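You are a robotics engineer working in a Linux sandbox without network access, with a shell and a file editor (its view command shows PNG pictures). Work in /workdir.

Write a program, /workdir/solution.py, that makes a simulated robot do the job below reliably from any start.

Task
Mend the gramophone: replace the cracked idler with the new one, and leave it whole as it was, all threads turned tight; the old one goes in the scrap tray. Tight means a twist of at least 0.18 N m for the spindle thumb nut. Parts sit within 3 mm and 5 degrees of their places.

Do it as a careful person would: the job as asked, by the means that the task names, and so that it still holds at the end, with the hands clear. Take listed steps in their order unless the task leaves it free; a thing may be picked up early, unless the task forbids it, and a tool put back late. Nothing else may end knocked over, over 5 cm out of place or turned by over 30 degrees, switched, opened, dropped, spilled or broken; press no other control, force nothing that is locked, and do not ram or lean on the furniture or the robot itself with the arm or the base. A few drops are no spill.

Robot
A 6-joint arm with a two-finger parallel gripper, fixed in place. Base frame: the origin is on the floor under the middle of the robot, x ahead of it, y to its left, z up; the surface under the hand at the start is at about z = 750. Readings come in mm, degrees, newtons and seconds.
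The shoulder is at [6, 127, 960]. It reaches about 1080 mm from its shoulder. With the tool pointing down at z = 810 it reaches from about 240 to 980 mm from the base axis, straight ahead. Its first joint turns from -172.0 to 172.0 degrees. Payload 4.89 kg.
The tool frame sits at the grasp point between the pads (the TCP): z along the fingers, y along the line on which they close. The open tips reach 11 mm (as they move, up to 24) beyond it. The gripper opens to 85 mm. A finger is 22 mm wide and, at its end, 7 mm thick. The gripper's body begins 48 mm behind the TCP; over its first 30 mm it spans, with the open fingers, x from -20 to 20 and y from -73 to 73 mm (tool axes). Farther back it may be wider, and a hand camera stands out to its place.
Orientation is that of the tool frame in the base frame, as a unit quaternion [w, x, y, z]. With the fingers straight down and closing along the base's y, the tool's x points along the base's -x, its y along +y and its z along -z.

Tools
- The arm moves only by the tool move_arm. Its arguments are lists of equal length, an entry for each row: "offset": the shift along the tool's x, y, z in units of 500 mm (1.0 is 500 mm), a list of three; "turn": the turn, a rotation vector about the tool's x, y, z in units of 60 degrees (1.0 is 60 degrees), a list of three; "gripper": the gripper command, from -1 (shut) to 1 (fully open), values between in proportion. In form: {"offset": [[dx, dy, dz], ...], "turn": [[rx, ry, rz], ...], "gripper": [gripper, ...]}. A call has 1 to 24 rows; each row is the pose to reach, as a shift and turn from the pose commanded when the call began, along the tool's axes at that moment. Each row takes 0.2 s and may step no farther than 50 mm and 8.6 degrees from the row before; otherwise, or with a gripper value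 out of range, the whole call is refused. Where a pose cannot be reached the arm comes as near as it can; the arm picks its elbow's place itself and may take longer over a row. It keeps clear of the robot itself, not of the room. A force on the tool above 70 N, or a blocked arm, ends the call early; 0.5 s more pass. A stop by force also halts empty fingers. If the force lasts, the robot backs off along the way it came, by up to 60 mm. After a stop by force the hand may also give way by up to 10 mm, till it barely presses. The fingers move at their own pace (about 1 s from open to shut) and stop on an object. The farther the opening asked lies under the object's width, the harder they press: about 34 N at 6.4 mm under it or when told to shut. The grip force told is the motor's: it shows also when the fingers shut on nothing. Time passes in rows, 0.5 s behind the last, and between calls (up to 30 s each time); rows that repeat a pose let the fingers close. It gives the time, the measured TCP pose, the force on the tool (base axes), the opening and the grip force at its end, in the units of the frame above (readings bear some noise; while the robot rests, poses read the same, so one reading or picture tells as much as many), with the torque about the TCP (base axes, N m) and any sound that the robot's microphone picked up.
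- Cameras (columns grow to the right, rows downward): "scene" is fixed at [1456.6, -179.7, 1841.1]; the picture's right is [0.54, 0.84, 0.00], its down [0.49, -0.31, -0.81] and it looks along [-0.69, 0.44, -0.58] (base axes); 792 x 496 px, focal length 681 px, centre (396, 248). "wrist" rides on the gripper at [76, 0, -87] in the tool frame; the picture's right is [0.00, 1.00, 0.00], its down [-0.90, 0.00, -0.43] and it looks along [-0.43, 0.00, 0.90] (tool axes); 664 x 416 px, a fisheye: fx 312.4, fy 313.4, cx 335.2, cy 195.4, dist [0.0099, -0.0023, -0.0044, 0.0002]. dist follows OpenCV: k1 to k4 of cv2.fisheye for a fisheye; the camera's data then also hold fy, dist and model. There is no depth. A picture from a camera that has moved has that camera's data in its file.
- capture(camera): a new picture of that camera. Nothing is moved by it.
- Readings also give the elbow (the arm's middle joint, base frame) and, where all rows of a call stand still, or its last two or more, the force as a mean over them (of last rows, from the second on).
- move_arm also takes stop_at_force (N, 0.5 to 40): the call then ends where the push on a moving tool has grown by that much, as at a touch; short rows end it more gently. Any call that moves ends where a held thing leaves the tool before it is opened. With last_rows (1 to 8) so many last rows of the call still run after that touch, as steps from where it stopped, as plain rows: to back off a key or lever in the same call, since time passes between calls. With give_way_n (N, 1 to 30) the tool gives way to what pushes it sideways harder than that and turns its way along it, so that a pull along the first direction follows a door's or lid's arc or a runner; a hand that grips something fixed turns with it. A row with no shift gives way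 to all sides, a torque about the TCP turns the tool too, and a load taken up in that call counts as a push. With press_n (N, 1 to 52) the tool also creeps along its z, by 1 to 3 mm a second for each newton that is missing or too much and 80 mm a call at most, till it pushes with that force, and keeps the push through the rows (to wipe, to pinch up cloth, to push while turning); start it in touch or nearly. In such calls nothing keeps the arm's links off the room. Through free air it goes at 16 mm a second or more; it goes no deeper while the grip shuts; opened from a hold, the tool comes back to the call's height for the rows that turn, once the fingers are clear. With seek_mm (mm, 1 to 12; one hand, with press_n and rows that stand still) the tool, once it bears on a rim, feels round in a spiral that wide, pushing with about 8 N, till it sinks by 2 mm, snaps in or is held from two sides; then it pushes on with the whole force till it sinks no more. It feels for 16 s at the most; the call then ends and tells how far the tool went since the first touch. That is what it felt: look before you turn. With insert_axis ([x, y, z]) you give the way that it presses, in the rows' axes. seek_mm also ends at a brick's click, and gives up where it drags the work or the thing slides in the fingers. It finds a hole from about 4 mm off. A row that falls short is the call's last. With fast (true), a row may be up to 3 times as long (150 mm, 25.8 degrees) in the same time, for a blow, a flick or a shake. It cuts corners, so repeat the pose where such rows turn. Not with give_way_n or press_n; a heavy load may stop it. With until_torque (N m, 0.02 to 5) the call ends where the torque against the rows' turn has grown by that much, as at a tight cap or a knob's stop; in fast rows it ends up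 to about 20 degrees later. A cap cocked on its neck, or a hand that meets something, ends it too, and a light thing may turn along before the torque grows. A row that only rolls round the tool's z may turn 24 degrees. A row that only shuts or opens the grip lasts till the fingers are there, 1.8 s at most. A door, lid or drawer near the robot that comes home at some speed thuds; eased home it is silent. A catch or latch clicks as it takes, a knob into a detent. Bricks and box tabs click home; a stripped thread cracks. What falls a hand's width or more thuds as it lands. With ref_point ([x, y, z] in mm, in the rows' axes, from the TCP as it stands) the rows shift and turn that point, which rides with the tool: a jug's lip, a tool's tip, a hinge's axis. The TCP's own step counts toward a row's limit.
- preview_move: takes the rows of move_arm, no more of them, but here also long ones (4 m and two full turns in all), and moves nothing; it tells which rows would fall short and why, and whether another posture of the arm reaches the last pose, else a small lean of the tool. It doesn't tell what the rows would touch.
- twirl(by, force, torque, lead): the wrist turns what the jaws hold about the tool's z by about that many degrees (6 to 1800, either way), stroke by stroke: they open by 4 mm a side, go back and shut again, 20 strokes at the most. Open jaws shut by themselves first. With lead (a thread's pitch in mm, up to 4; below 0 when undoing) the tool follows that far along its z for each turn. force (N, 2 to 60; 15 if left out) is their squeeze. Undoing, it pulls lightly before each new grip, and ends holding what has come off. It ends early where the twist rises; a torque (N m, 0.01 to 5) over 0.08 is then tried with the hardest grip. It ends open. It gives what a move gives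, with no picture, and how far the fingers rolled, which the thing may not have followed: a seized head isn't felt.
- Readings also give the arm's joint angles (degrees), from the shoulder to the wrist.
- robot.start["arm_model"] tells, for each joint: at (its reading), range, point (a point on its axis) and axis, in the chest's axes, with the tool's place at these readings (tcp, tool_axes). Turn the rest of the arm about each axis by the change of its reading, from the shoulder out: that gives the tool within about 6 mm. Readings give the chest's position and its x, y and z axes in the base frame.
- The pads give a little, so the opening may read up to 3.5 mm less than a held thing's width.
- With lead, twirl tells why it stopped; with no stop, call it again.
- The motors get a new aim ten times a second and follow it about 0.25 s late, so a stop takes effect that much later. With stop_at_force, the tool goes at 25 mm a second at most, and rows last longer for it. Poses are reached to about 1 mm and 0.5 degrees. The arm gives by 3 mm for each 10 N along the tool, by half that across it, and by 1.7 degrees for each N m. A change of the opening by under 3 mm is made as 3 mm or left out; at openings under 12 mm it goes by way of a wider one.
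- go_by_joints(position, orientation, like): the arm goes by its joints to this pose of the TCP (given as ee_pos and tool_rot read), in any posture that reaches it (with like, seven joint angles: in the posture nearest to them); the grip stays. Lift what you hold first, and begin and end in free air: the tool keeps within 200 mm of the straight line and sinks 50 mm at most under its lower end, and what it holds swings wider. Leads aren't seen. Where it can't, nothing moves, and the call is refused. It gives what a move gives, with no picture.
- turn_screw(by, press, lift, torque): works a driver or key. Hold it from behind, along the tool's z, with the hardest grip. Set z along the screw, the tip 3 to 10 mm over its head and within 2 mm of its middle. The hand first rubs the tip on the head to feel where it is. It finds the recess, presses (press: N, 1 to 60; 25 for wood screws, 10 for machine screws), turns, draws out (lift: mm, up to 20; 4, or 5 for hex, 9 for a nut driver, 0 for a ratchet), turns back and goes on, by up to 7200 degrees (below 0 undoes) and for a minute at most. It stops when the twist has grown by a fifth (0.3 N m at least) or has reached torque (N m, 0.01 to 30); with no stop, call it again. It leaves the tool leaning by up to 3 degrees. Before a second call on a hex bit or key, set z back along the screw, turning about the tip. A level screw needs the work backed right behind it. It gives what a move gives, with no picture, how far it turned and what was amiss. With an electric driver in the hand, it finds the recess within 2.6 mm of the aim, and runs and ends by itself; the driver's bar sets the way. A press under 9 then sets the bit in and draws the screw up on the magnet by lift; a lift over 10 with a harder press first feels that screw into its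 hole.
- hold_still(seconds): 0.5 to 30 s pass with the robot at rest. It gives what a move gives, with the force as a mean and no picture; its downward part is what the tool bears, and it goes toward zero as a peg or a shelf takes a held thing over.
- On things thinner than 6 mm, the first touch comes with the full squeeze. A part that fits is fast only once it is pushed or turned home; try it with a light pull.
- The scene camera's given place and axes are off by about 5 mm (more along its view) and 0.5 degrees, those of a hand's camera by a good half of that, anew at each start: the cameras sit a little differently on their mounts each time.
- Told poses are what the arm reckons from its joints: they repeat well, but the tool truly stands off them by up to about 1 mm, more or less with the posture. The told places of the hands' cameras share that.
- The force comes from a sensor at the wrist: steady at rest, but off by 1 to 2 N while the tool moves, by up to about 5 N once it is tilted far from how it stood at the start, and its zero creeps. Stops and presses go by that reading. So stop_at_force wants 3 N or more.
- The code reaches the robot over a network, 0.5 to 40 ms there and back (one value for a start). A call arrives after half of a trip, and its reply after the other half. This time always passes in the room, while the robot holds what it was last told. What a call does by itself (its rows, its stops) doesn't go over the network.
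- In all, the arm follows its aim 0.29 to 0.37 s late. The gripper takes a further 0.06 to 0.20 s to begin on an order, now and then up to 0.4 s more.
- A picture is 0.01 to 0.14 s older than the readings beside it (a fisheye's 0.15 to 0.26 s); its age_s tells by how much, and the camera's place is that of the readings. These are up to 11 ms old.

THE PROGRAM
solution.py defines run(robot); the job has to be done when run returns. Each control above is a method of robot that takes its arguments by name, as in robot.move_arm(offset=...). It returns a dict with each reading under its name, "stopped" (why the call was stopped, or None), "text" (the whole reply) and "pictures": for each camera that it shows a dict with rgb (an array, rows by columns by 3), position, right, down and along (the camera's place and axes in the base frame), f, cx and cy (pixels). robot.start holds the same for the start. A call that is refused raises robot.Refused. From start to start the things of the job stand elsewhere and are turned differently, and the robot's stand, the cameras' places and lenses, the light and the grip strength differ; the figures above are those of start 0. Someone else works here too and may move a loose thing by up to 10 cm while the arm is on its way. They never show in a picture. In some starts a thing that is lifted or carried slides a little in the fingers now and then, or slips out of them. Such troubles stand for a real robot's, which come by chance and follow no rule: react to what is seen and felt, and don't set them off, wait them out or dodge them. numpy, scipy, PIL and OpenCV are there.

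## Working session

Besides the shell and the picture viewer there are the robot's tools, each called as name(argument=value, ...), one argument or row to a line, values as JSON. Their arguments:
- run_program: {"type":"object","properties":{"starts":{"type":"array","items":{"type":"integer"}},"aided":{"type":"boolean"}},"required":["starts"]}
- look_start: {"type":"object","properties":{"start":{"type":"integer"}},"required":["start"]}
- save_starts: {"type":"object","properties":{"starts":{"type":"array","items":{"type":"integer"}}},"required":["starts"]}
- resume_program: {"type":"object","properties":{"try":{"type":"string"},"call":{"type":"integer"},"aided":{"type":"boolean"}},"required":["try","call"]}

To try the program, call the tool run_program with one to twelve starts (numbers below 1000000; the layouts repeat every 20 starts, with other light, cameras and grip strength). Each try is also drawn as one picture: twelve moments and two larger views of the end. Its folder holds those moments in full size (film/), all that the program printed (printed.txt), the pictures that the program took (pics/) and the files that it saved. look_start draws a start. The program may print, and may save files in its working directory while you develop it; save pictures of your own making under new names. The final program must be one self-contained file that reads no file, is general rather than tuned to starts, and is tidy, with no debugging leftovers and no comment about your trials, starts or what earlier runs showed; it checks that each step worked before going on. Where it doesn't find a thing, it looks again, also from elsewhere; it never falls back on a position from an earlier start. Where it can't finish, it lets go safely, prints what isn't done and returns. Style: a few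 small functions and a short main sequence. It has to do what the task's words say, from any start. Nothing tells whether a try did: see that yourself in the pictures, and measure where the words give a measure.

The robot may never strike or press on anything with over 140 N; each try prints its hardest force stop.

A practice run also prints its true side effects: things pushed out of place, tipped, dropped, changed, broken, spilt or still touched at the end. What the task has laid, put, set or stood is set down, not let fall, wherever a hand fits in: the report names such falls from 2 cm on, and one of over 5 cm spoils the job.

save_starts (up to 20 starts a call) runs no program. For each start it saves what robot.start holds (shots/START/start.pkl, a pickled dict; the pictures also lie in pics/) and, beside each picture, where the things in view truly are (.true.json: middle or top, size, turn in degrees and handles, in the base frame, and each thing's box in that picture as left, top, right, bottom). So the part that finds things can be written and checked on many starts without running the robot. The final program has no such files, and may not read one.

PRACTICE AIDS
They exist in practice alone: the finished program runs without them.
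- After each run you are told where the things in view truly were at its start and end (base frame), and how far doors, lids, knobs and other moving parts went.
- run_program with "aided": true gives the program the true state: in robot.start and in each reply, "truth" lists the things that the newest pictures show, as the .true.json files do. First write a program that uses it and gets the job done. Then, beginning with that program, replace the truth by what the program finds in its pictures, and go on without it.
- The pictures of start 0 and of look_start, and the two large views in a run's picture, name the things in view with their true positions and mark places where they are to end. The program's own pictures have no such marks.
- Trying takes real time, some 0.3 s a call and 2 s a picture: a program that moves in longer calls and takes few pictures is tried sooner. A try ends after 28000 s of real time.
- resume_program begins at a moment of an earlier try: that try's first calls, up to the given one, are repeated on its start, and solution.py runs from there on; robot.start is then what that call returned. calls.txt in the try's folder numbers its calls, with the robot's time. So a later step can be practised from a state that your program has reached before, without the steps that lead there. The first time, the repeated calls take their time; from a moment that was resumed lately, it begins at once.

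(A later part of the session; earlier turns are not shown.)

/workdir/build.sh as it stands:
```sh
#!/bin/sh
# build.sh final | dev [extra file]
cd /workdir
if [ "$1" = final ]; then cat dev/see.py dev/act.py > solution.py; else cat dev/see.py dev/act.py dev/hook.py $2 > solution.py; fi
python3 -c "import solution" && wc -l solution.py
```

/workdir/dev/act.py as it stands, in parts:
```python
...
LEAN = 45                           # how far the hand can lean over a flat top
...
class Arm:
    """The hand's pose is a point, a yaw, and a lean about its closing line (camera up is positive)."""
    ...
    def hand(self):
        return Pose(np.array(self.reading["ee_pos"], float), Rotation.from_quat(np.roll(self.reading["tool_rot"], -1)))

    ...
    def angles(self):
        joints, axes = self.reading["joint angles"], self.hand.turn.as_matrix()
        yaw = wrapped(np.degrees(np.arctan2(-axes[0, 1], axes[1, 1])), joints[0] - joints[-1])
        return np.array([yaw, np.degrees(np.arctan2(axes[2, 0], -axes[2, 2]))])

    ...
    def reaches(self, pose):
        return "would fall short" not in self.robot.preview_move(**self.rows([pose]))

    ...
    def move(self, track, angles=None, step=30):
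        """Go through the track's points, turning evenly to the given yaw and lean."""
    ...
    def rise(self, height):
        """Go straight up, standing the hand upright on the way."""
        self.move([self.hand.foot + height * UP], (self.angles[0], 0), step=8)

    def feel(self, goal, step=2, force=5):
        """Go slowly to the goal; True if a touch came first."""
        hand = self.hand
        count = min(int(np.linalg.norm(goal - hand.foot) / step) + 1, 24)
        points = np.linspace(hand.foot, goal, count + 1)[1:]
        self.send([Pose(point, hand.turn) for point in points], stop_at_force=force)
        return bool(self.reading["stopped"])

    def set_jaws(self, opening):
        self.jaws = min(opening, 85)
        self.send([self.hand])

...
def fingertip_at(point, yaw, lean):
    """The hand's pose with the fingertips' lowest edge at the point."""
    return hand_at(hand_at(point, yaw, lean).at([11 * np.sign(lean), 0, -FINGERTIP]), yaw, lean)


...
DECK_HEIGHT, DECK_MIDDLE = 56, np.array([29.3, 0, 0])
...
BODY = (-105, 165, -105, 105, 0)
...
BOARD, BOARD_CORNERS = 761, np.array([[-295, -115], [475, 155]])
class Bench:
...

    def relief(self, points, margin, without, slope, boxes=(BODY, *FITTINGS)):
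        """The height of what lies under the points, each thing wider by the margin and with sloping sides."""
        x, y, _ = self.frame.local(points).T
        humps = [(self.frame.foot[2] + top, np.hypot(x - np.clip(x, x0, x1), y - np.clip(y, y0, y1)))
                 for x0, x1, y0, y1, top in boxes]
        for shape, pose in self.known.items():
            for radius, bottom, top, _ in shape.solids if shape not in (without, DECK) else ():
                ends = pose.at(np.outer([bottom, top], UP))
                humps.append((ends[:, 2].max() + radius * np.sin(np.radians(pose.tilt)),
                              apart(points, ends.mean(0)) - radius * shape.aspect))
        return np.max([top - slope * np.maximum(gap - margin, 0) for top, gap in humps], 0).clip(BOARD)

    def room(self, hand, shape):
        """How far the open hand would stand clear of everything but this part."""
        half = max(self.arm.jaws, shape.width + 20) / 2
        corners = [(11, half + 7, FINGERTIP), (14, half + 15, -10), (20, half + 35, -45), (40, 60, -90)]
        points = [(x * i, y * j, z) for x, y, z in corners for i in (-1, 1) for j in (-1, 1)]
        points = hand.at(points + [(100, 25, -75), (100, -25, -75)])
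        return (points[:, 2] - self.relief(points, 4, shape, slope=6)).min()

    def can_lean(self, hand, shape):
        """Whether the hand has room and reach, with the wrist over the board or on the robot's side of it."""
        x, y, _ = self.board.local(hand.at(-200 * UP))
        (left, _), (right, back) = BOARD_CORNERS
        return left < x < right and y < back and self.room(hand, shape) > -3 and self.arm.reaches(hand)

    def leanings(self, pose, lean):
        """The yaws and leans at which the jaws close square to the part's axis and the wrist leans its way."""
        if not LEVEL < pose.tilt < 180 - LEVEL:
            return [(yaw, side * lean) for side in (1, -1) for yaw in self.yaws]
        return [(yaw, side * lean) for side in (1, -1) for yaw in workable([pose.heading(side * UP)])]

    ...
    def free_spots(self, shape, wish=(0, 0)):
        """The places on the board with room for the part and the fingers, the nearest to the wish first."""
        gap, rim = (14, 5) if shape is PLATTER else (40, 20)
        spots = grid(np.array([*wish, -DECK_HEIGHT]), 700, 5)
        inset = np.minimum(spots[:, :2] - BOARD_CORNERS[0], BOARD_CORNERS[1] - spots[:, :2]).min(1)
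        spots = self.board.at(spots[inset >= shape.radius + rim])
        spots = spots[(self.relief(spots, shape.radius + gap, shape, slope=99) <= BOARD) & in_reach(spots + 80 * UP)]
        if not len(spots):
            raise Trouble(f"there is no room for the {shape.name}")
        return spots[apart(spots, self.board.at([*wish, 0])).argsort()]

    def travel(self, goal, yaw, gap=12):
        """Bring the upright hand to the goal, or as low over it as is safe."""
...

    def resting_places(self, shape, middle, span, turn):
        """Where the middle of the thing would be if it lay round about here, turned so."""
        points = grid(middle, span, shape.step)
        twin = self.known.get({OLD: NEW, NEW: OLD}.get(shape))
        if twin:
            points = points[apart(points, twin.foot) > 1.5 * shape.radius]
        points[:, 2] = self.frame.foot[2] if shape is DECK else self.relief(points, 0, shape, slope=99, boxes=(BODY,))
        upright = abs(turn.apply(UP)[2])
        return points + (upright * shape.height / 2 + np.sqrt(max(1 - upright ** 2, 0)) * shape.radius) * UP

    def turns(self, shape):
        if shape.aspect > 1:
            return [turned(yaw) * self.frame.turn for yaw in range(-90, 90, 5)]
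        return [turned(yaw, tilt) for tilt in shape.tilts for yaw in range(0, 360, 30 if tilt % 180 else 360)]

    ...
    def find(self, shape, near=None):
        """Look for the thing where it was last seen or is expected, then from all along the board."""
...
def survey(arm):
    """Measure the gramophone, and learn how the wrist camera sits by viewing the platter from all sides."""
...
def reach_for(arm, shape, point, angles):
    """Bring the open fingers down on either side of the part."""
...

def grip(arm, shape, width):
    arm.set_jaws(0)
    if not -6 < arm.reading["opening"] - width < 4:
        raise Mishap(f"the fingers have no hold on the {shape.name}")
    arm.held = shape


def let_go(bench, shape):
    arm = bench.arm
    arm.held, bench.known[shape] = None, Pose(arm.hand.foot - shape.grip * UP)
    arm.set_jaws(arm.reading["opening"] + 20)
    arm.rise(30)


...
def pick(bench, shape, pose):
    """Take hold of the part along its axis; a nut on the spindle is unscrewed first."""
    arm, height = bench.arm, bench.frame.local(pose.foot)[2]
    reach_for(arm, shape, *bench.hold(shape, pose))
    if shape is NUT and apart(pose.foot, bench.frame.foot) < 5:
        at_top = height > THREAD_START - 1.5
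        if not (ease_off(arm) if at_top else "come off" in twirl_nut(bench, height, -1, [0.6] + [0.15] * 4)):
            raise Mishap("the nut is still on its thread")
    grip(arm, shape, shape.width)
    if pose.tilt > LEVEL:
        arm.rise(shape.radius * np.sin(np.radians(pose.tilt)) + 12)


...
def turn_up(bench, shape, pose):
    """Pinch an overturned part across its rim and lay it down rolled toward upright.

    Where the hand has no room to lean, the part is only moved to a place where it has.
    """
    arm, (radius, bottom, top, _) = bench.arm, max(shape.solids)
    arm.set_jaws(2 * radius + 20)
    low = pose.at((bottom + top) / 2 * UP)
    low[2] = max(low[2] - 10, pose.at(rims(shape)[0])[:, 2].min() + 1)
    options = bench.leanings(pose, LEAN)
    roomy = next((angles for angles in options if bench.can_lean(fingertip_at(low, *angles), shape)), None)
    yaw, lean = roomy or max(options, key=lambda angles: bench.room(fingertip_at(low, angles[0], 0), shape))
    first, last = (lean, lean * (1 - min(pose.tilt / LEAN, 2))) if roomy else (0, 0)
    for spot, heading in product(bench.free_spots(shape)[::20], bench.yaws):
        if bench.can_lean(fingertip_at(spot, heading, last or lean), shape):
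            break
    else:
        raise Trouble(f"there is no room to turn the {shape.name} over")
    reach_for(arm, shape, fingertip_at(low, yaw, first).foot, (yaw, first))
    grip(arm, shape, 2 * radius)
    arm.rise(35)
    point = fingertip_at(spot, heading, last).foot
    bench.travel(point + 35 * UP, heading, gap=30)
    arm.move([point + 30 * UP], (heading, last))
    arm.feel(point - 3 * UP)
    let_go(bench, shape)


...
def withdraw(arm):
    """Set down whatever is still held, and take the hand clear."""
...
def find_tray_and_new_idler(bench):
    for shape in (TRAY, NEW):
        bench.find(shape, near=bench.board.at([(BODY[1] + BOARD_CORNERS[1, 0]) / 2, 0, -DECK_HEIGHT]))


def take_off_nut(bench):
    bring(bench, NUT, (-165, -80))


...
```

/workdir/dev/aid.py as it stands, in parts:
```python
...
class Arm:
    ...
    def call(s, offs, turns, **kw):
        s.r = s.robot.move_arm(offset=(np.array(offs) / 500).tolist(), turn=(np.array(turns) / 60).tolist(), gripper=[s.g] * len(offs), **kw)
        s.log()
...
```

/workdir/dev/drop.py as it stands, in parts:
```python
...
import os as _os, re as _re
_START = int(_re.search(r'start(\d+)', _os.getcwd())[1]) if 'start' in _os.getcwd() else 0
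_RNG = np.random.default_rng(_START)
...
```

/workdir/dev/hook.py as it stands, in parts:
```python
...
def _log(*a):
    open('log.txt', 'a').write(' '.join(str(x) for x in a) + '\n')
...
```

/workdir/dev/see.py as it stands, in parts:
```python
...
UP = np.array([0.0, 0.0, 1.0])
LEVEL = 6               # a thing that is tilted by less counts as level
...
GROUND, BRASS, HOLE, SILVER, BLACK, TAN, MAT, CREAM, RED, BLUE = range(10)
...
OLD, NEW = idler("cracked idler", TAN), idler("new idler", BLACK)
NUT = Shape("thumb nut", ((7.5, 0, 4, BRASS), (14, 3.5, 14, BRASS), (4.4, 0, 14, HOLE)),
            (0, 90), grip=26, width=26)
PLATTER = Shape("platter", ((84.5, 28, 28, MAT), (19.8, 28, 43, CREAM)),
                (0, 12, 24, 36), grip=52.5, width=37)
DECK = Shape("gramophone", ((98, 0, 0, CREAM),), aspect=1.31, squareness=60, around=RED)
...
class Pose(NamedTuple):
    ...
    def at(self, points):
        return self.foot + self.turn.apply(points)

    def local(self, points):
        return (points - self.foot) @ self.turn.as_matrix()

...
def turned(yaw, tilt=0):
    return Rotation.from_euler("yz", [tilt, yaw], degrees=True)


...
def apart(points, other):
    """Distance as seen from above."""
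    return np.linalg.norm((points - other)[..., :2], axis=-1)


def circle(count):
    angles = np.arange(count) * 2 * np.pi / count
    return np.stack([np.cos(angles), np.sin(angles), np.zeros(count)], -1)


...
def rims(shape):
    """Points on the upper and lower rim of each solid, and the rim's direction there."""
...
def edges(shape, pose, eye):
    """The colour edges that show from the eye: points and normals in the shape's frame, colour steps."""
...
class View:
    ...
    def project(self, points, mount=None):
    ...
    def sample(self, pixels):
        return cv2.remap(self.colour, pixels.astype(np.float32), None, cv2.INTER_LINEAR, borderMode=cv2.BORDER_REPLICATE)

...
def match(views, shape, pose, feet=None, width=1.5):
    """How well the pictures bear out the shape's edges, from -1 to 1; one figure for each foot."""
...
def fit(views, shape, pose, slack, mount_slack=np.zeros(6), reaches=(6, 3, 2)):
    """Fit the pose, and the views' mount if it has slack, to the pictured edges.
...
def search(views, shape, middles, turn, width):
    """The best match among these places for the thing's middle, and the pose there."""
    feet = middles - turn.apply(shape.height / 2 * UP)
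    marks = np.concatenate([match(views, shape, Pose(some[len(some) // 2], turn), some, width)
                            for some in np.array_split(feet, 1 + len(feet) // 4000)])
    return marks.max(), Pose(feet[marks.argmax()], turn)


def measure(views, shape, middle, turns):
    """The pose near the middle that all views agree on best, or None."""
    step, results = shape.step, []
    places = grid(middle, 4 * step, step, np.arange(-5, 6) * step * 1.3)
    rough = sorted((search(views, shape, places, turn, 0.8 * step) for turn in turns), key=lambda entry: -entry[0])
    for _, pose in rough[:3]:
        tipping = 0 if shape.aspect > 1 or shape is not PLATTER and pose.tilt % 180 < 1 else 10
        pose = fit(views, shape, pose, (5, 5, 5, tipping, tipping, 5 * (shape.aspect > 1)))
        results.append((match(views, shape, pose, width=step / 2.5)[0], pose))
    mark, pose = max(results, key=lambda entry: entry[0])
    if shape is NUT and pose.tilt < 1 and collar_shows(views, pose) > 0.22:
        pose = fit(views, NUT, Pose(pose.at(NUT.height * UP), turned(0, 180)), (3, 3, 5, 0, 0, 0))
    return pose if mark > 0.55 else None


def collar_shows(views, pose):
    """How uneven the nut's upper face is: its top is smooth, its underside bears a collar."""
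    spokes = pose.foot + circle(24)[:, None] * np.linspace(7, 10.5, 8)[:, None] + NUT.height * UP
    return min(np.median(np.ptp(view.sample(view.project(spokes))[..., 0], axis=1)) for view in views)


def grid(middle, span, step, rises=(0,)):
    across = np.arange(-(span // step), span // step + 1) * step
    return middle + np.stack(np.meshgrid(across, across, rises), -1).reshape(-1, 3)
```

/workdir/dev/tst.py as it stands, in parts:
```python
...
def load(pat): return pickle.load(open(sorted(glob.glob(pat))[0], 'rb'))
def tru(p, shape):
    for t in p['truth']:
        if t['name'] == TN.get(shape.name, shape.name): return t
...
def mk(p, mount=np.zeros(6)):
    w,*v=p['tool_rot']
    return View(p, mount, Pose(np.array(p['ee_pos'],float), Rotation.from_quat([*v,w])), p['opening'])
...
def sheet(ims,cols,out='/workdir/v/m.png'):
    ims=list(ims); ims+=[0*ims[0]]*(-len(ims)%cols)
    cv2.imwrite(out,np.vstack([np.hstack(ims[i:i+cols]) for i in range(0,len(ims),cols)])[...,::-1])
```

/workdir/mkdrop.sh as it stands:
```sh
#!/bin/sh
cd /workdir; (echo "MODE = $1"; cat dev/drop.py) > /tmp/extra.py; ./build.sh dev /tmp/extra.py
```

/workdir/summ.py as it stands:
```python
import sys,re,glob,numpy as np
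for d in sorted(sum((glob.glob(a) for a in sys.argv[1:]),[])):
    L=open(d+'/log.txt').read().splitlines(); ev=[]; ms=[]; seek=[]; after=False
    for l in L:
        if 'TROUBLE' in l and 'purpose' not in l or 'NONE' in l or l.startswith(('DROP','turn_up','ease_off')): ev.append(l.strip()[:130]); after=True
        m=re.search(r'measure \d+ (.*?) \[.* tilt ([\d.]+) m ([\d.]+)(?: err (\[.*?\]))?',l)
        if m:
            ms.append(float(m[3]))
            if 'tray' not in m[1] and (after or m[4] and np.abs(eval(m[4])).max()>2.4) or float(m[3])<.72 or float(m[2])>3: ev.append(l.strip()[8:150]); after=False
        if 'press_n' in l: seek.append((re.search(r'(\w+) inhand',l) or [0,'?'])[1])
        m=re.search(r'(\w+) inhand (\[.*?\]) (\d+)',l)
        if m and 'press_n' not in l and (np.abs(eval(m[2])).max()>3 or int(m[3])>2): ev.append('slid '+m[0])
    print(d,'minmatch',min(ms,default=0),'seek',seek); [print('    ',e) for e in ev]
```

View /workdir/v/m.png

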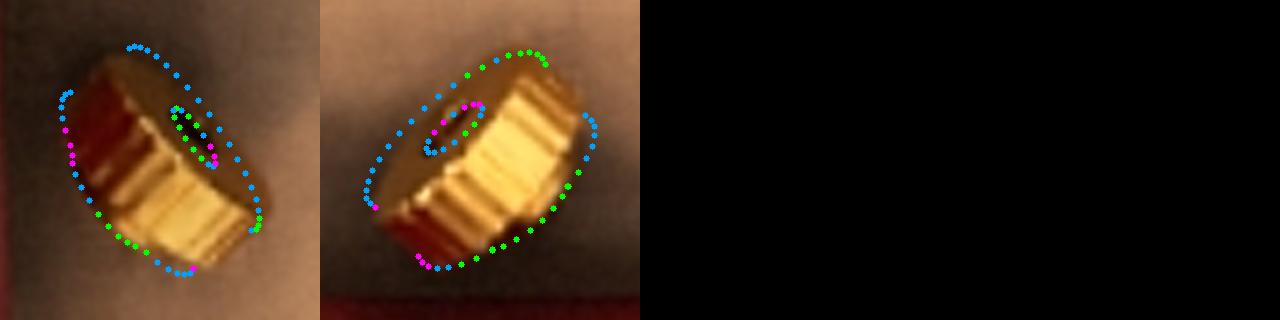

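```bash
cd /workdir && python3 - <<'EOF'
s=open('dev/act.py').read()
old=s[s.index("    def resting_places("):s.index("    def turns(")]
new='''    def resting_places(self, shape, middle, span, turn):
        """Where the middle of the thing would be if it lay round about here, on or by the board, turned so."""
        points = grid(middle, span, shape.step)
        points = points[self.inset(points, fringe=[(10, 100), (10, 40)]) > 0]
        twin = self.known.get({OLD: NEW, NEW: OLD}.get(shape))
        if twin:
            points = points[apart(points, twin.foot) > 1.5 * shape.radius]
        points[:, 2] = BOARD + DECK_HEIGHT * (shape is DECK)
        if shape.grip:
            points[:, 2] = self.relief(points, 0, shape, slope=99, boxes=(BODY,))
        upright = abs(turn.apply(UP)[2])
        return points + (upright * shape.height / 2 + np.sqrt(max(1 - upright ** 2, 0)) * shape.radius) * UP

'''
s=s.replace(old,new)
s=s.replace('''    def relief(self''','''    def inset(self, points, fringe=0):
        """How far the points lie inside the board's outline, or one that is wider by a fringe."""
        return (fringe + (self.board.local(points)[..., None, :2] - BOARD_CORNERS) * [[1], [-1]]).min((-2, -1))

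    def relief(self''')
s=s.replace('''        x, y, _ = self.board.local(hand.at(-200 * UP))
        (left, _), (right, back) = BOARD_CORNERS
        return left < x < right and y < back and self.room(hand, shape) > -3 and self.arm.reaches(hand)
''','''        return (self.inset(hand.at(-200 * UP), fringe=[(0, 300), (0, 0)]) > 0
                and self.room(hand, shape) > -3 and self.arm.reaches(hand))
''')
s=s.replace('''        spots = grid(np.array([*wish, -DECK_HEIGHT]), 700, 5)
        inset = np.minimum(spots[:, :2] - BOARD_CORNERS[0], BOARD_CORNERS[1] - spots[:, :2]).min(1)
        spots = self.board.at(spots[inset >= shape.radius + rim])
''','''        spots = self.board.at(grid(np.array([*wish, -DECK_HEIGHT]), 700, 5))
        spots = spots[self.inset(spots) > shape.radius + rim]
''')
s=s.replace('''def grip(arm, shape, width):
    arm.set_jaws(0)
    if not -6 < arm.reading["opening"] - width < 4:
''','''def grip(arm, shape, narrowest, widest):
    arm.set_jaws(0)
    if not narrowest < arm.reading["opening"] < widest:
''')
s=s.replace("    grip(arm, shape, shape.width)\n","    grip(arm, shape, shape.width - 5, shape.width + 4)\n")
s=s.replace("    grip(arm, shape, 2 * radius)\n","    grip(arm, shape, 10, 2 * radius + 4)\n")
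s=s.replace('''    yaw, lean = roomy or max(options, key=lambda angles: bench.room(fingertip_at(low, angles[0], 0), shape))
''','''    yaw, lean = roomy or max(options + [(yaw, LEAN) for yaw in bench.yaws],
                             key=lambda angles: min(bench.room(fingertip_at(low, angles[0], 0), shape), -3))
''')
s=s.replace('''    feet = middles - turn''','''    feet = middles - turn''')
open('dev/act.py','w').write(s)
s=open('dev/see.py').read()
s=s.replace('''    feet = middles - turn.apply(shape.height / 2 * UP)
''','''    if not len(middles):
        return -1, None
    feet = middles - turn.apply(shape.height / 2 * UP)
''')
open('dev/see.py','w').write(s)
s=open('summ.py').read()
s=s.replace("if 'TROUBLE' in l and 'purpose' not in l or 'NONE' in l or l.startswith(('DROP','turn_up','ease_off')): ev.append(l.strip()[:130]); after=True","if 'NONE' in l: ev.append(l.strip()[8:].split('{')[0])\n        if 'TROUBLE' in l and 'purpose' not in l and 'in reach_for' not in l or l.startswith(('DROP','turn_up','ease_off')): ev.append(l.strip()[:130]); after=True")
s=s.replace("[print('    ',e) for e in ev]","[print('    ',e) for e in ev[:int(__import__('os').environ.get('N',30))]]")
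open('summ.py','w').write(s)
EOF
./mkdrop.sh "{'kind':'nasty',('new idler','gramophone'):1,('thumb nut','gramophone'):1,('cracked idler','scrap tray'):.5}"
```

```text
884 solution.py
```

run_program(
  starts=[5,6,7,8],
  aided=true,
)

```text
start 5: the program ran to its end; ended at 953 s after 335 calls; force stops 0; side effects: none; picture: runs/025_start5/film.png
truly, at the start (base frame, mm): gramophone middle [278.0, 538.0, 819.0], turned -6.0 degrees; new idler middle [472.0, 589.0, 771.0], turned -6.0 degrees; gramophone platter middle [248.0, 541.0, 843.0], turned -6.0 degrees; spindle thumb nut middle [248.0, 541.0, 872.0], turned -5.0 degrees; scrap top [509.0, 455.0, 765.0], turned -6.0 degrees; scrap tray middle [509.0, 455.0, 770.0], turned -6.0 degrees
truly, at the end (base frame, mm): gramophone middle [278.0, 539.0, 819.0], turned -5.0 degrees; gramophone platter middle [248.0, 542.0, 843.0], turned -6.0 degrees; spindle thumb nut middle [248.0, 542.0, 872.0], turned -115.0 degrees; cracked idler middle [510.0, 455.0, 775.0], turned -5.0 degrees; scrap top [509.0, 455.0, 765.0], turned -6.0 degrees; repair board middle [340.0, 552.0, 755.0], turned -6.0 degrees; scrap tray middle [509.0, 455.0, 770.0], turned -6.0 degrees; gramophone leaflet middle [378.0, 869.0, 883.0], turned 1.0 degrees
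truly, parts that move: nutcracker lever turns from -95 (shut) to 0 (open) degrees: -95 at the start, -95 to -95 on the way, -95 at the end
Starting the step again: the hand didn't get to [458. 585. 905.].
Starting the step again: dropped on purpose.
The gramophone is mended.

start 6: the program ran to its end; ended at 1077 s after 389 calls; force stops 1, the hardest at 88 N; side effects: none; picture: runs/025_start6/film.png
truly, at the start (base frame, mm): gramophone middle [275.0, 638.0, 819.0], turned -11.0 degrees; new idler middle [472.0, 672.0, 771.0], turned -11.0 degrees; gramophone platter middle [245.0, 644.0, 843.0], turned -11.0 degrees; spindle thumb nut middle [245.0, 644.0, 872.0], turned -11.0 degrees; scrap top [498.0, 535.0, 765.0], turned -11.0 degrees
truly, at the end (base frame, mm): gramophone middle [275.0, 639.0, 819.0], turned -11.0 degrees; gramophone platter middle [246.0, 644.0, 843.0], turned -13.0 degrees; spindle thumb nut middle [246.0, 644.0, 872.0], turned -133.0 degrees; cracked idler middle [497.0, 534.0, 775.0], turned -11.0 degrees; scrap top [498.0, 535.0, 765.0], turned -11.0 degrees; repair board middle [337.0, 647.0, 755.0], turned -11.0 degrees; scrap tray middle [498.0, 535.0, 770.0], turned -11.0 degrees; masa ball middle [151.0, 1001.0, 783.0]; gramophone leaflet middle [426.0, 1013.0, 883.0], turned -1.0 degrees
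truly, parts that move: nutcracker lever turns from -95 (shut) to 0 (open) degrees: -95 at the start, -95 to -95 on the way, -95 at the end
Starting the step again: the hand didn't get to [314. 579. 926.].
Starting the step again: dropped on purpose.
Starting the step again: the hand didn't get to [ 70. 594. 906.].
The gramophone is mended.

start 7: the program ran to its end; ended at 1128 s after 411 calls; force stops 0; side effects: none; picture: runs/025_start7/film.png
truly, at the start (base frame, mm): gramophone middle [385.0, 537.0, 819.0], turned 5.0 degrees; new idler middle [565.0, 625.0, 771.0], turned 5.0 degrees; gramophone platter middle [355.0, 535.0, 843.0], turned 5.0 degrees; spindle thumb nut middle [355.0, 535.0, 872.0], turned 5.0 degrees; scrap top [627.0, 500.0, 765.0], turned 5.0 degrees
truly, at the end (base frame, mm): gramophone middle [385.0, 539.0, 819.0], turned 5.0 degrees; gramophone platter middle [355.0, 536.0, 843.0], turned 5.0 degrees; spindle thumb nut middle [355.0, 536.0, 872.0], turned 165.0 degrees; cracked idler middle [626.0, 500.0, 775.0], turned 5.0 degrees; scrap top [627.0, 500.0, 765.0], turned 5.0 degrees; repair board middle [443.0, 563.0, 755.0], turned 5.0 degrees; scrap tray middle [627.0, 500.0, 770.0], turned 5.0 degrees; gramophone leaflet middle [426.0, 884.0, 883.0], turned -2.0 degrees
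truly, parts that move: nutcracker lever turns from -95 (shut) to 0 (open) degrees: -95 at the start, -95 to -95 on the way, -95 at the end
Starting the step again: the hand didn't get to [493. 584. 924.].
Starting the step again: dropped on purpose.
The gramophone is mended.

start 8: the program ran to its end; ended at 1040 s after 380 calls; force stops 1, the hardest at 92 N; side effects: none; picture: runs/025_start8/film.png
truly, at the start (base frame, mm): gramophone middle [271.0, 483.0, 819.0], turned 8.0 degrees; new idler middle [447.0, 579.0, 771.0], turned 8.0 degrees; gramophone platter middle [241.0, 479.0, 843.0], turned 8.0 degrees; spindle thumb nut middle [241.0, 479.0, 872.0], turned 8.0 degrees; scrap top [515.0, 458.0, 765.0], turned 8.0 degrees; repair board middle [327.0, 511.0, 755.0], turned 8.0 degrees
truly, at the end (base frame, mm): gramophone middle [271.0, 486.0, 819.0], turned 8.0 degrees; gramophone platter middle [241.0, 482.0, 843.0], turned 97.0 degrees; spindle thumb nut middle [241.0, 482.0, 872.0], turned 32.0 degrees; cracked idler middle [514.0, 457.0, 775.0], turned 8.0 degrees; scrap top [515.0, 458.0, 765.0], turned 8.0 degrees; repair board middle [327.0, 512.0, 755.0], turned 8.0 degrees; scrap tray middle [515.0, 458.0, 770.0], turned 8.0 degrees; gramophone leaflet middle [370.0, 855.0, 883.0], turned 0.0 degrees
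truly, parts that move: nutcracker lever turns from -95 (shut) to 0 (open) degrees: -95 at the start, -95 to -95 on the way, -95 at the end; cherry stoner plunger slides from 0 (shut) to 34 (open) mm: -0 at the start, -0 to -0 on the way, -0 at the end
Starting the step again: the hand didn't get to [451. 451. 906.].
Starting the step again: the hand didn't get to [360. 524. 908.].
Starting the step again: the hand didn't get to [117. 396. 905.].
The gramophone is mended.
```

```bash
cd /workdir && python3 summ.py 'runs/025_*' | cut -c1-150
```

```text
runs/025_start5 minmatch 0.85 seek ['idler', 'nut']
     slid platter inhand [0.8, 0.0, 5.7] 0
     slid idler inhand [0.0, -0.5, -0.1] 71
     53 new idler [212.4, 502.2, 821.6] tilt 4.5 m 0.9 err [0.8, -0.3, -0.4] true tilt 0
     DROP ('thumb nut', 'gramophone') 81 [0.3, 1.3, 123.3]
     66 thumb nut [204.3, 532.7, 851.4] tilt 0.0 m 0.94 err [0.3, 0.7, 1.4] true tilt 0
runs/025_start6 minmatch 0.75 seek ['idler', 'platter', 'nut']
     slid idler inhand [-0.9, -0.6, -0.0] 83
     DROP ('new idler', 'gramophone') 78 [135.8, 31.9, 102.7]
     52 new idler NONE [480.1, 579.9, 805.6] 
     55 new idler NONE [376.1, 573.2, 842.0] 
     58 new idler [552.7, 647.2, 760.4] tilt 0.0 m 0.97 err [-0.3, -0.8, -0.6] true tilt 0
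     slid nut inhand [0.6, -0.4, 1.0] 93
runs/025_start7 minmatch 0.55 seek ['idler', 'platter']
     slid idler inhand [2.0, 1.8, -0.4] 75
     DROP ('thumb nut', 'gramophone') 82 [-88.2, -42.9, 91.9]
     66 thumb nut [220.2, 527.4, 773.4] tilt 180.0 m 0.88 err [0.2, 0.4, -1.6] true tilt 180
     turn_up ['thumb nut']
     slid nut inhand [-8.2, -0.8, -2.0] 90
     69 thumb nut [198.2, 521.5, 773.4] tilt 92.1 m 0.63 err [0.7, 0.6, -0.9] true tilt 90
     turn_up ['thumb nut']
     slid nut inhand [3.5, -0.1, -1.4] 90
     72 thumb nut [201.1, 513.5, 770.9] tilt 92.0 m 0.55 err [-0.4, 1.6, -3.3] true tilt 90
     turn_up ['thumb nut']
     slid nut inhand [-1.5, -0.7, -4.6] 10
     75 thumb nut [198.3, 521.5, 760.9] tilt 0.0 m 0.9 err [0.3, 0.5, -0.1] true tilt 0
runs/025_start8 minmatch 0.72 seek []
     slid idler inhand [-0.9, -0.2, -0.2] 75
     slid idler inhand [0.5, 0.0, -0.5] 75
     slid nut inhand [-1.1, 0.3, -0.2] 93
```

```bash
cd /workdir && cat > dev/x3.py <<'EOF'

# ---- practice: overturn parts and let turn_up put them right
import os as _os, re as _re
_RNG = np.random.default_rng(int(_re.search(r'start(\d+)', _os.getcwd())[1]) if 'start' in _os.getcwd() else 0)
def overturn(bench, shape, pose, roll):
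    arm, (radius, bottom, top, _) = bench.arm, max(shape.solids)
    arm.set_jaws(2 * radius + 20)
    low = pose.at((bottom + top) / 2 * UP); low[2] = max(low[2] - 10, pose.at(rims(shape)[0])[:, 2].min() + 1)
    options = bench.leanings(pose, -LEAN)
    roomy = next((a for a in options if bench.can_lean(fingertip_at(low, *a), shape)), None)
    if not roomy: return False
    yaw, lean = roomy; last = lean * (1 - roll / LEAN)
    spots = bench.free_spots(shape); _RNG.shuffle(spots)
    for spot, heading in product(spots[:60], _RNG.permutation(bench.yaws)):
        if bench.can_lean(fingertip_at(spot, heading, last), shape): break
    else: return False
    reach_for(arm, shape, fingertip_at(low, yaw, lean).foot, (yaw, lean)); grip(arm, shape, 10, 60); arm.rise(35)
    point = fingertip_at(spot, heading, last).foot
    bench.travel(point + 35 * UP, heading, gap=30); arm.move([point + 30 * UP], (heading, last)); arm.feel(point + _RNG.choice([-3, -3, 15]) * UP)
    let_go(bench, shape); return True
def run(robot):
    arm = Arm(robot); bench = survey(arm); find_tray_and_new_idler(bench); take_off_nut(bench)
    for shape in (NEW, NUT) * 3:
        try:
            pose = bench.find(shape)
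            for k in range(_RNG.choice([1, 2])):
                _log('DROP overturn', shape.name, overturn(bench, shape, pose, 90 if pose.tilt < 120 else 180 - pose.tilt + 1))
                pose = bench.find(shape)
            for _ in range(6):
                if pose.tilt < LEVEL: break
                try: turn_up(bench, shape, pose)
                except Mishap: bench.known[shape] = pose
                arm.set_jaws(shape.width + 20); pose = bench.find(shape)
        except Trouble as e:
            _log('TROUBLE top', e); print(e); withdraw(arm); return
EOF
./build.sh dev dev/x3.py
```

```text
883 solution.py
```

run_program(
  starts=[9,12,13],
  aided=true,
)

```text
start 9: the program ran to its end; ended at 982 s after 264 calls; force stops 0; side effects: none; picture: runs/026_start9/film.png
truly, at the start (base frame, mm): gramophone middle [205.0, 424.0, 819.0], turned -15.0 degrees; new idler middle [404.0, 442.0, 771.0], turned -15.0 degrees; gramophone platter middle [176.0, 432.0, 843.0], turned -15.0 degrees; spindle thumb nut middle [176.0, 432.0, 872.0], turned -15.0 degrees; scrap top [418.0, 303.0, 765.0], turned -15.0 degrees; nutcracker lever middle [-250.0, 708.0, 946.0], turned to -95.0 degrees (shut -95.0, open 0.0); nutcracker middle [-250.0, 585.0, 784.0], turned 0.0 degrees; masa ball middle [51.0, 801.0, 783.0]; pastry dough middle [-90.0, 870.0, 783.0]; pastry board middle [-50.0, 870.0, 758.0], turned -90.0 degrees; cherry stoner plunger middle [-440.0, 570.0, 937.0], slid to -0.0 (shut 0.0, open 34.0); masa ball middle [61.0, 891.0, 783.0]; scrap cup middle [-245.0, 850.0, 780.0], turned -90.0 degrees
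truly, at the end (base frame, mm): gramophone middle [205.0, 424.0, 819.0], turned -15.0 degrees; new idler middle [465.0, 452.0, 786.0], turned -105.0 degrees; gramophone platter middle [176.0, 432.0, 843.0], turned -16.0 degrees; spindle thumb nut middle [584.0, 278.0, 768.0], turned -26.0 degrees; scrap top [418.0, 303.0, 765.0], turned -15.0 degrees; nutcracker lever middle [-250.0, 708.0, 946.0], turned to -95.0 degrees (shut -95.0, open 0.0); nutcracker middle [-250.0, 585.0, 784.0], turned 0.0 degrees; masa ball middle [51.0, 801.0, 783.0]; cherry stoner plunger middle [-440.0, 570.0, 937.0], slid to -0.0 (shut 0.0, open 34.0); repair board middle [268.0, 428.0, 755.0], turned -15.0 degrees
truly, parts that move: nutcracker lever turns from -95 (shut) to 0 (open) degrees: -95 at the start, -95 to -95 on the way, -95 at the end; cherry stoner plunger slides from 0 (shut) to 34 (open) mm: -0 at the start, -0 to -0 on the way, -0 at the end
the new idler can't be found

start 12: the program ran to its end; ended at 963 s after 253 calls; force stops 0; side effects: none; picture: runs/026_start12/film.png
truly, at the start (base frame, mm): gramophone middle [379.0, 633.0, 819.0], turned 2.0 degrees; new idler middle [564.0, 710.0, 771.0], turned 2.0 degrees; gramophone platter middle [349.0, 632.0, 843.0], turned 2.0 degrees; spindle thumb nut middle [349.0, 632.0, 872.0], turned 2.0 degrees; scrap top [619.0, 582.0, 765.0], turned 2.0 degrees
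truly, at the end (base frame, mm): gramophone middle [379.0, 633.0, 819.0], turned 2.0 degrees; new idler middle [172.0, 665.0, 786.0], turned 137.0 degrees; gramophone platter middle [349.0, 632.0, 843.0], turned 2.0 degrees; spindle thumb nut middle [185.0, 546.0, 768.0], turned 47.0 degrees; scrap top [619.0, 582.0, 765.0], turned 2.0 degrees; scrap tray middle [619.0, 582.0, 770.0], turned 2.0 degrees; repair board middle [438.0, 655.0, 755.0], turned 2.0 degrees; bean jug middle [721.0, 970.0, 792.0], turned 0.0 degrees; gramophone leaflet middle [425.0, 1010.0, 883.0], turned 3.0 degrees
truly, parts that move: nutcracker lever turns from -95 (shut) to 0 (open) degrees: -95 at the start, -95 to -95 on the way, -95 at the end
the new idler can't be found

start 13: the program ran to its end; ended at 898 s after 222 calls; force stops 0; side effects: none; picture: runs/026_start13/film.png
truly, at the start (base frame, mm): gramophone middle [337.0, 475.0, 819.0], turned 0.0 degrees; new idler middle [526.0, 544.0, 771.0], turned 0.0 degrees; gramophone platter middle [307.0, 475.0, 843.0], turned 0.0 degrees; spindle thumb nut middle [307.0, 475.0, 872.0], turned 0.0 degrees; scrap top [575.0, 413.0, 765.0], turned 0.0 degrees; scrap tray middle [575.0, 413.0, 770.0], turned 0.0 degrees; repair board middle [397.0, 495.0, 755.0], turned 0.0 degrees
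truly, at the end (base frame, mm): gramophone middle [337.0, 475.0, 819.0], turned 0.0 degrees; new idler middle [131.0, 488.0, 786.0], turned -157.0 degrees; gramophone platter middle [307.0, 475.0, 843.0], turned 0.0 degrees; spindle thumb nut middle [141.0, 396.0, 768.0], turned -135.0 degrees; scrap top [575.0, 413.0, 765.0], turned 0.0 degrees; scrap tray middle [575.0, 413.0, 770.0], turned 0.0 degrees; repair board middle [397.0, 495.0, 755.0], turned 0.0 degrees; bean jug middle [721.0, 770.0, 792.0], turned 0.0 degrees; gramophone leaflet middle [430.0, 823.0, 883.0], turned -1.0 degrees
truly, parts that move: nutcracker lever turns from -95 (shut) to 0 (open) degrees: -95 at the start, -95 to -95 on the way, -95 at the end; cherry stoner plunger slides from 0 (shut) to 34 (open) mm: -0 at the start, -0 to -0 on the way, -0 at the end
the new idler can't be found
```

```bash
cd /workdir && N=60 python3 summ.py 'runs/026_*' | grep -v "slid\|^     turn_up" | sed 's/true tilt/T/; s/DROP overturn/>>/' | cut -c1-110
```

```text
runs/026_start12 minmatch 0.91 seek []
     >> new idler True
     24 new idler NONE [170.6, 665.8, 786.0] 
     27 new idler NONE [173.5, 666.1, 786.0] 
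     31 new idler NONE [346.3, 634.7, 887.5] 
     33 new idler NONE [613.3, 619.7, 802.6] 
     36 new idler NONE [564.2, 568.3, 802.6] 
     39 new idler NONE [284.5, 528.1, 842.0] 
     41 new idler NONE [170.5, 663.1, 783.5] 
     44 new idler NONE [320.4, 512.1, 786.0] 
     46 new idler NONE [344.4, 620.1, 875.0] 
     49 new idler NONE [418.3, 514.7, 786.0] 
     51 new idler NONE [613.3, 619.7, 802.6] 
     54 new idler NONE [579.2, 559.3, 802.6] 
     56 new idler NONE [603.2, 619.3, 802.6] 
     59 new idler NONE [257.5, 561.1, 842.0] 
     62 new idler NONE [350.4, 632.1, 875.0] 
     65 new idler NONE [565.3, 598.7, 802.6] 
     68 new idler NONE [690.2, 589.3, 786.0] 
     70 new idler NONE [612.2, 622.3, 802.6] 
     TROUBLE top the new idler can't be found
runs/026_start13 minmatch 0.93 seek []
     >> new idler True
     24 new idler NONE [131.9, 483.9, 786.0] 
     28 new idler NONE [299.2, 476.1, 875.0] 
     31 new idler NONE [538.2, 447.7, 805.2] 
     33 new idler NONE [304.2, 477.7, 887.5] 
     36 new idler NONE [561.2, 446.3, 805.2] 
     38 new idler NONE [510.2, 431.3, 786.0] 
     42 new idler NONE [137.2, 476.1, 783.5] 
     44 new idler NONE [302.2, 470.1, 875.0] 
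     47 new idler NONE [535.2, 366.7, 805.2] 
     52 new idler NONE [137.2, 482.1, 786.0] 
     54 new idler NONE [305.2, 479.1, 887.5] 
     57 new idler NONE [526.2, 402.7, 805.2] 
     60 new idler NONE [585.2, 446.3, 805.2] 
     TROUBLE top the new idler can't be found
runs/026_start9 minmatch 0.79 seek []
     >> new idler True
     24 new idler [575.0, 279.6, 784.3] tilt 88.7 m 0.79 err [0.3, 0.6, -1.5] T 90
     27 new idler [3.4, 481.8, 760.4] tilt 0.0 m 0.95 err [-0.6, 0.8, -0.6] T 0
     >> thumb nut True
     33 thumb nut [583.9, 278.3, 760.8] tilt 0.0 m 0.9 err [-0.1, 0.3, -0.2] T 0
     >> new idler True
     41 new idler NONE [172.8, 430.6, 887.5] 
     43 new idler NONE [472.8, 277.6, 786.0] 
     46 new idler NONE [158.8, 436.5, 875.0] 
     52 new idler NONE [167.8, 424.5, 884.6] 
     57 new idler NONE [193.8, 427.6, 875.0] 
     60 new idler NONE [173.8, 430.5, 887.5] 
     TROUBLE top the new idler can't be found
```

```bash
cd /workdir && cat >> dev/tst.py <<'EOF'
def turns(shape): return [turned(yaw, tilt) for tilt in shape.tilts for yaw in range(0, 360, 30 if tilt % 180 else 360)]
def draw2(view, shape, pose, size=320):
    pts,n,st=edges(shape,pose,view.eye); P=pose.at(pts); N=pose.turn.apply(n)*1.2; uv=view.project(P)
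    ch=view.sample(view.project(P+N)[None])[0]-view.sample(view.project(P-N)[None])[0]
    ag=np.clip(1.5*np.einsum('ec,elc->le',ch,st).max(0),-1,1)
    c=(uv.max(0)+uv.min(0))/2; half=(uv.max(0)-uv.min(0)).max()*.7; sc=size/2/half
    im=cv2.warpAffine(view.camera['rgb'],np.array([[sc,0,size/2-sc*c[0]],[0,sc,size/2-sc*c[1]]]),(size,size),flags=cv2.INTER_CUBIC)
    for q,a in zip(uv,ag): cv2.circle(im,tuple(np.round((q-c)*sc+size/2).astype(int)),2,(0,255,0) if a>.7 else (0,160,255) if a>.3 else (255,0,255),-1)
    return im
def best(views, shape, middle):
    step, results = shape.step, []
    places = grid(middle, 4 * step, step, np.arange(-5, 6) * step * 1.3)
    rough = sorted((search(views, shape, places, turn, 0.8 * step) for turn in turns(shape)), key=lambda entry: -entry[0])
    for r, pose in rough[:3]:
        tipping = 0 if shape.aspect > 1 or shape is not PLATTER and pose.tilt % 180 < 1 else 10
        pose = fit(views, shape, pose, (5, 5, 5, tipping, tipping, 5 * (shape.aspect > 1)))
        results.append((match(views, shape, pose, width=step / 2.5)[0], pose, r))
    return max(results, key=lambda entry: entry[0])
EOF
cat > /tmp/a.py <<'EOF'
exec(open('/workdir/dev/tst.py').read())
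ims=[]
for d,n in (('026_start12',24),('026_start13',24),('026_start9',24),('026_start12',41)):
    ps=[load(f'/workdir/runs/{d}/{k:03d}.pkl') for k in (n-1,n)]; vs=[mk(p,p['mount']) for p in ps]; t=tru(ps[1],NEW)
    m,pose,r=best(vs,NEW,np.array(t['centre'],float))
    print(t['centre'],t['yaw'],t['tilt'],pose.at(10*UP),round(pose.tilt),round(pose.heading(UP)),round(m,2),round(r,2)); ims+=[draw2(v,NEW,pose) for v in vs]
sheet(ims,4)
EOF
python3 /tmp/a.py | cut -c1-250
```

```text
[172.0, 665.0, 786.0] 137.0 90 [169.8 660.9 787.4] 83 -120 0.36 0.45
[131.0, 488.0, 786.0] -157.0 90 [130.7 484.6 791.1] 89 120 0.3 0.41
[566.0, 274.0, 786.0] -132.0 90 [566.3 274.5 784.6] 89 -150 0.8 0.7
[172.0, 665.0, 786.0] 137.0 90 [174.5 668.1 785.2] 88 -150 0.36 0.44
```

View /workdir/v/m.png

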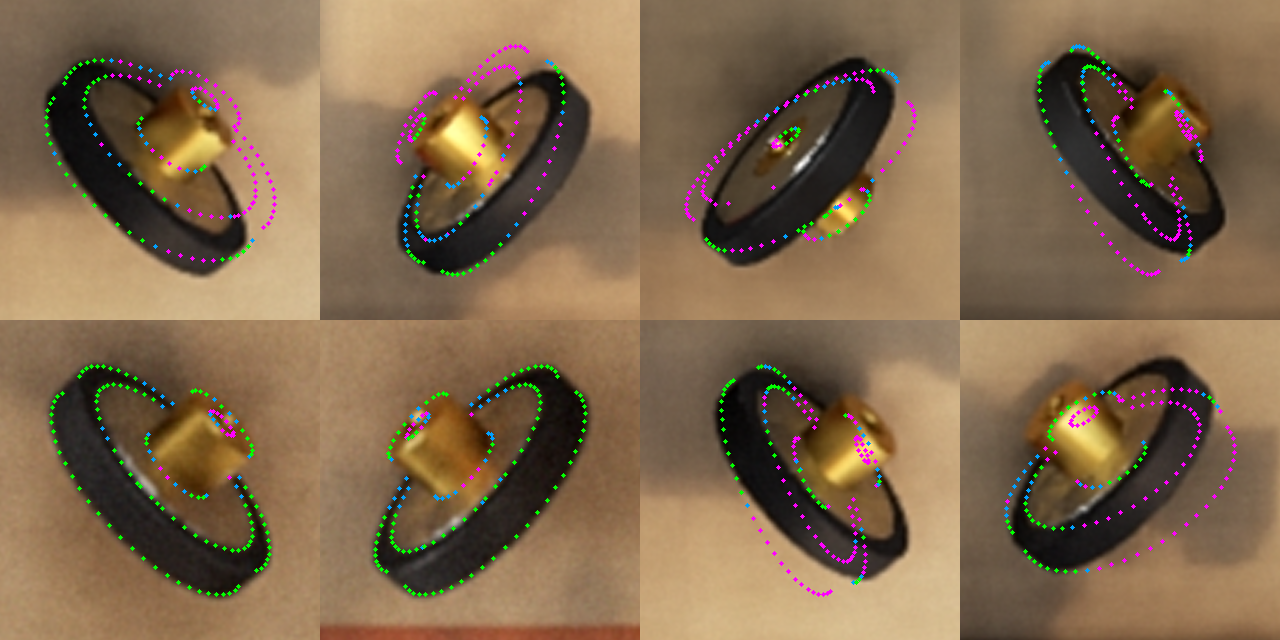

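```bash
cd /workdir && python3 - <<'EOF'
s=open('dev/see.py').read()
old=s[s.index("def measure("):s.index("def collar_shows")]
new='''def measure(views, shape, middle, turns):
    """The pose near the middle that all views agree on best, or None; lying flat wins a close call."""
    step, results = shape.step, []
    places = grid(middle, 4 * step, step, np.arange(-5, 6) * step * 1.3)
    rough = sorted((search(views, shape, places, turn, 0.8 * step) for turn in turns), key=lambda entry: -entry[0])
    for _, pose in rough[:3]:
        flat = shape is not PLATTER and round(pose.tilt) % 180 == 0
        pose = fit(views, shape, pose, (5, 5, 5, 0, 0, 5) if flat else (5, 5, 5, 10, 10, 10))
        results.append((match(views, shape, pose, width=step / 2.5)[0] + 0.05 * flat, pose))
    mark, pose = max(results, key=lambda entry: entry[0])
    if shape is NUT and pose.tilt < 1 and collar_shows(views, pose) > 0.22:
        pose = fit(views, NUT, Pose(pose.at(NUT.height * UP), turned(0, 180)), (3, 3, 5, 0, 0, 0))
    return pose if mark > 0.55 else None


'''
open('dev/see.py','w').write(s.replace(old,new))
s=open('dev/act.py').read()
s=s.replace("range(0, 360, 30 if tilt % 180 else 360)","range(0, 360, 20 if tilt % 180 else 360)")
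open('dev/act.py','w').write(s)
s=open('dev/tst.py').read()
s=s.replace("30 if tilt % 180","20 if tilt % 180").replace("(5, 5, 5, tipping, tipping, 5 * (shape.aspect > 1))","(5, 5, 5, tipping, tipping, tipping or 5)")
open('dev/tst.py','w').write(s)
EOF
python3 /tmp/a.py; cat > /tmp/b.py <<'EOF'
exec(open('/workdir/dev/tst.py').read())
import re
cases=[('024_start1',n) for n in (18,23,28,38)]+[('025_start7',n) for n in (69,72,66)]
ups=[]
for d in sorted(glob.glob('/workdir/runs/018_*')):
    ns=[int(m[1]) for m in re.finditer(r'measure (\d+) thumb nut \[',open(d+'/log.txt').read())]
    ups+=[(d.split('/')[-1],n) for n in ns[:2]+ns[-1:]]
def ev(cases,full):
    out=[]
    for d,n in cases:
        ps=[load(f'/workdir/runs/{d}/{k:03d}.pkl') for k in (n-1,n)]; vs=[mk(p,p['mount']) for p in ps]; t=tru(ps[1],NUT)
        c=np.array(t['centre'],float)
        if full: m,pose,r=best(vs,NUT,c+[2,-3,2])
        else:
            pose=fit(vs,NUT,Pose(c-7*UP),(5,5,5,0,0,0)); m=match(vs,NUT,pose,width=1.2)[0]
        out.append((m,*(pose.at(7*UP)-c),pose.tilt,pose.heading(UP)))
    return np.array(out)
np.set_printoptions(precision=2)
for R,b,cr in ((14,3.5,7.5),(13.5,3.5,7.5),(13.5,5,7.5),(13.5,5,7),(13,5,7)):
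    NUT=NUT._replace(solids=((cr,0,b+.5,BRASS),(R,b,14,BRASS),(4.4,0,14,HOLE)))
    a=ev(cases,1); u=ev(ups,0); print(R,b,cr,'rim',a[:,0],a[:,5].round(),'z',a[:,3].mean().round(1),'| up',u[:,0].min().round(2),u[:,0].mean().round(2),u[:,1:4].mean(0),u[:,1:4].std(0))
EOF
python3 /tmp/b.py
```

```text
[172.0, 665.0, 786.0] 137.0 90 [171.4 664.1 786.2] 89 -134 0.79 0.62
[131.0, 488.0, 786.0] -157.0 90 [130.2 487.2 785.6] 89 135 0.71 0.51
[566.0, 274.0, 786.0] -132.0 90 [566.3 274.6 784.6] 89 -151 0.8 0.5
[172.0, 665.0, 786.0] 137.0 90 [171.6 664.3 786.1] 89 -134 0.82 0.64
14 3.5 7.5 rim [0.67 0.71 0.68 0.67 0.85 0.78 0.86] [-142. -141. -141. -140.   47.  132.    0.] z -1.1 | up 0.89 0.95 [0.02 0.12 0.43] [0.48 0.52 0.41]
13.5 3.5 7.5 rim [0.66 0.71 0.67 0.67 0.86 0.8  0.87] [-141. -141. -142. -141.   49.  132.    0.] z -1.4 | up 0.87 0.95 [-0.29 -0.06  1.21] [0.5  0.6  0.44]
13.5 5 7.5 rim [0.65 0.69 0.68 0.67 0.87 0.79 0.85] [-142. -142. -143. -142.   49.  131.    0.] z -1.1 | up 0.86 0.93 [-0.27 -0.04  1.12] [0.56 0.69 0.56]
13.5 5 7 rim [0.66 0.71 0.69 0.68 0.85 0.79 0.84] [-142. -141. -143. -142.   49.  133.    0.] z -1.0 | up 0.86 0.93 [-0.27 -0.05  1.13] [0.55 0.7  0.57]
13 5 7 rim [0.64 0.67 0.69 0.65 0.83 0.77 0.83] [-142. -142. -143. -142.   50.  132.    0.] z -0.5 | up 0.76 0.85 [-0.45 -0.07  1.81] [0.56 0.92 1.13]
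```

```bash
cd /workdir && cat > /tmp/b.py <<'EOF'
exec(open('/workdir/dev/tst.py').read())
import re
from multiprocessing import Pool
cases=[]
for d in ['024_start1','026_start12','026_start13','026_start9','025_start6','025_start7']:
    for l in open(f'/workdir/runs/{d}/log.txt'):
        m=re.search(r'measure (\d+) (thumb nut|new idler) (NONE )?(\[.*?\])',l)
        if m and (m[3] or re.search(r'tilt (8|9)\d',l)): cases.append((d,int(m[1]),m[2],eval(m[4])))
L2=LOOKS.copy()
def one(c):
    global LOOKS
    d,n,name,mid=c; shape=NUT if name=='thumb nut' else NEW
    ps=[load(f'/workdir/runs/{d}/{k:03d}.pkl') for k in (n-1,n)]; vs=[mk(p,p['mount']) for p in ps]; t=tru(ps[1],shape) or tru(ps[0],shape)
    LOOKS=L2; m,pose,r=best(vs,shape,np.array(mid,float)); LOOKS=L2[:,:1]; m1=match(vs,shape,pose,width=1.2)[0]
    true=t is not None and np.linalg.norm(pose.at(shape.height/2*UP)-t['centre'])<6
    return name,true,round(m,2),round(m1,2),round(pose.tilt)
if __name__=='__main__':
    R=Pool(4).map(one,cases)
    for name in ('thumb nut','new idler'):
        for true in (True,False):
            x=sorted([r[2:] for r in R if r[0]==name and r[1]==true],reverse=not true)
            print(name,true,len(x),[tuple(map(float,a)) for a in x[:9]])
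EOF
nproc; time python3 /tmp/b.py
```

```text
2
thumb nut True 20 [(0.49, 0.39, 83.0), (0.52, 0.39, 88.0), (0.59, 0.43, 89.0), (0.62, 0.45, 90.0), (0.65, 0.49, 90.0), (0.66, 0.5, 90.0), (0.66, 0.5, 90.0), (0.66, 0.53, 90.0), (0.67, 0.51, 91.0)]
thumb nut False 51 [(0.67, -0.05, 95.0), (0.59, -0.01, 92.0), (0.59, -0.01, 88.0), (0.58, 0.41, 87.0), (0.58, 0.28, 81.0), (0.57, 0.11, 97.0), (0.57, 0.11, 94.0), (0.56, -0.05, 87.0), (0.54, 0.36, 89.0)]
new idler True 7 [(0.64, 0.63, 89.0), (0.67, 0.66, 89.0), (0.71, 0.68, 89.0), (0.79, 0.72, 89.0), (0.8, 0.73, 89.0), (0.8, 0.76, 89.0), (0.82, 0.76, 89.0)]
new idler False 33 [(0.43, 0.43, 150.0), (0.42, 0.42, 152.0), (0.38, 0.38, 152.0), (0.36, 0.36, 156.0), (0.35, 0.35, 18.0), (0.33, 0.32, 93.0), (0.33, 0.32, 26.0), (0.33, 0.31, 0.0), (0.32, 0.32, 17.0)]
real	2m24.344s
user	4m14.442s
sys	0m17.764s
```

```bash
cd /workdir && sed -i 's/return pose if mark > 0.55 else None/return pose if mark > 0.6 else None/' dev/see.py && ./build.sh dev dev/x3.py
```

```text
883 solution.py
```

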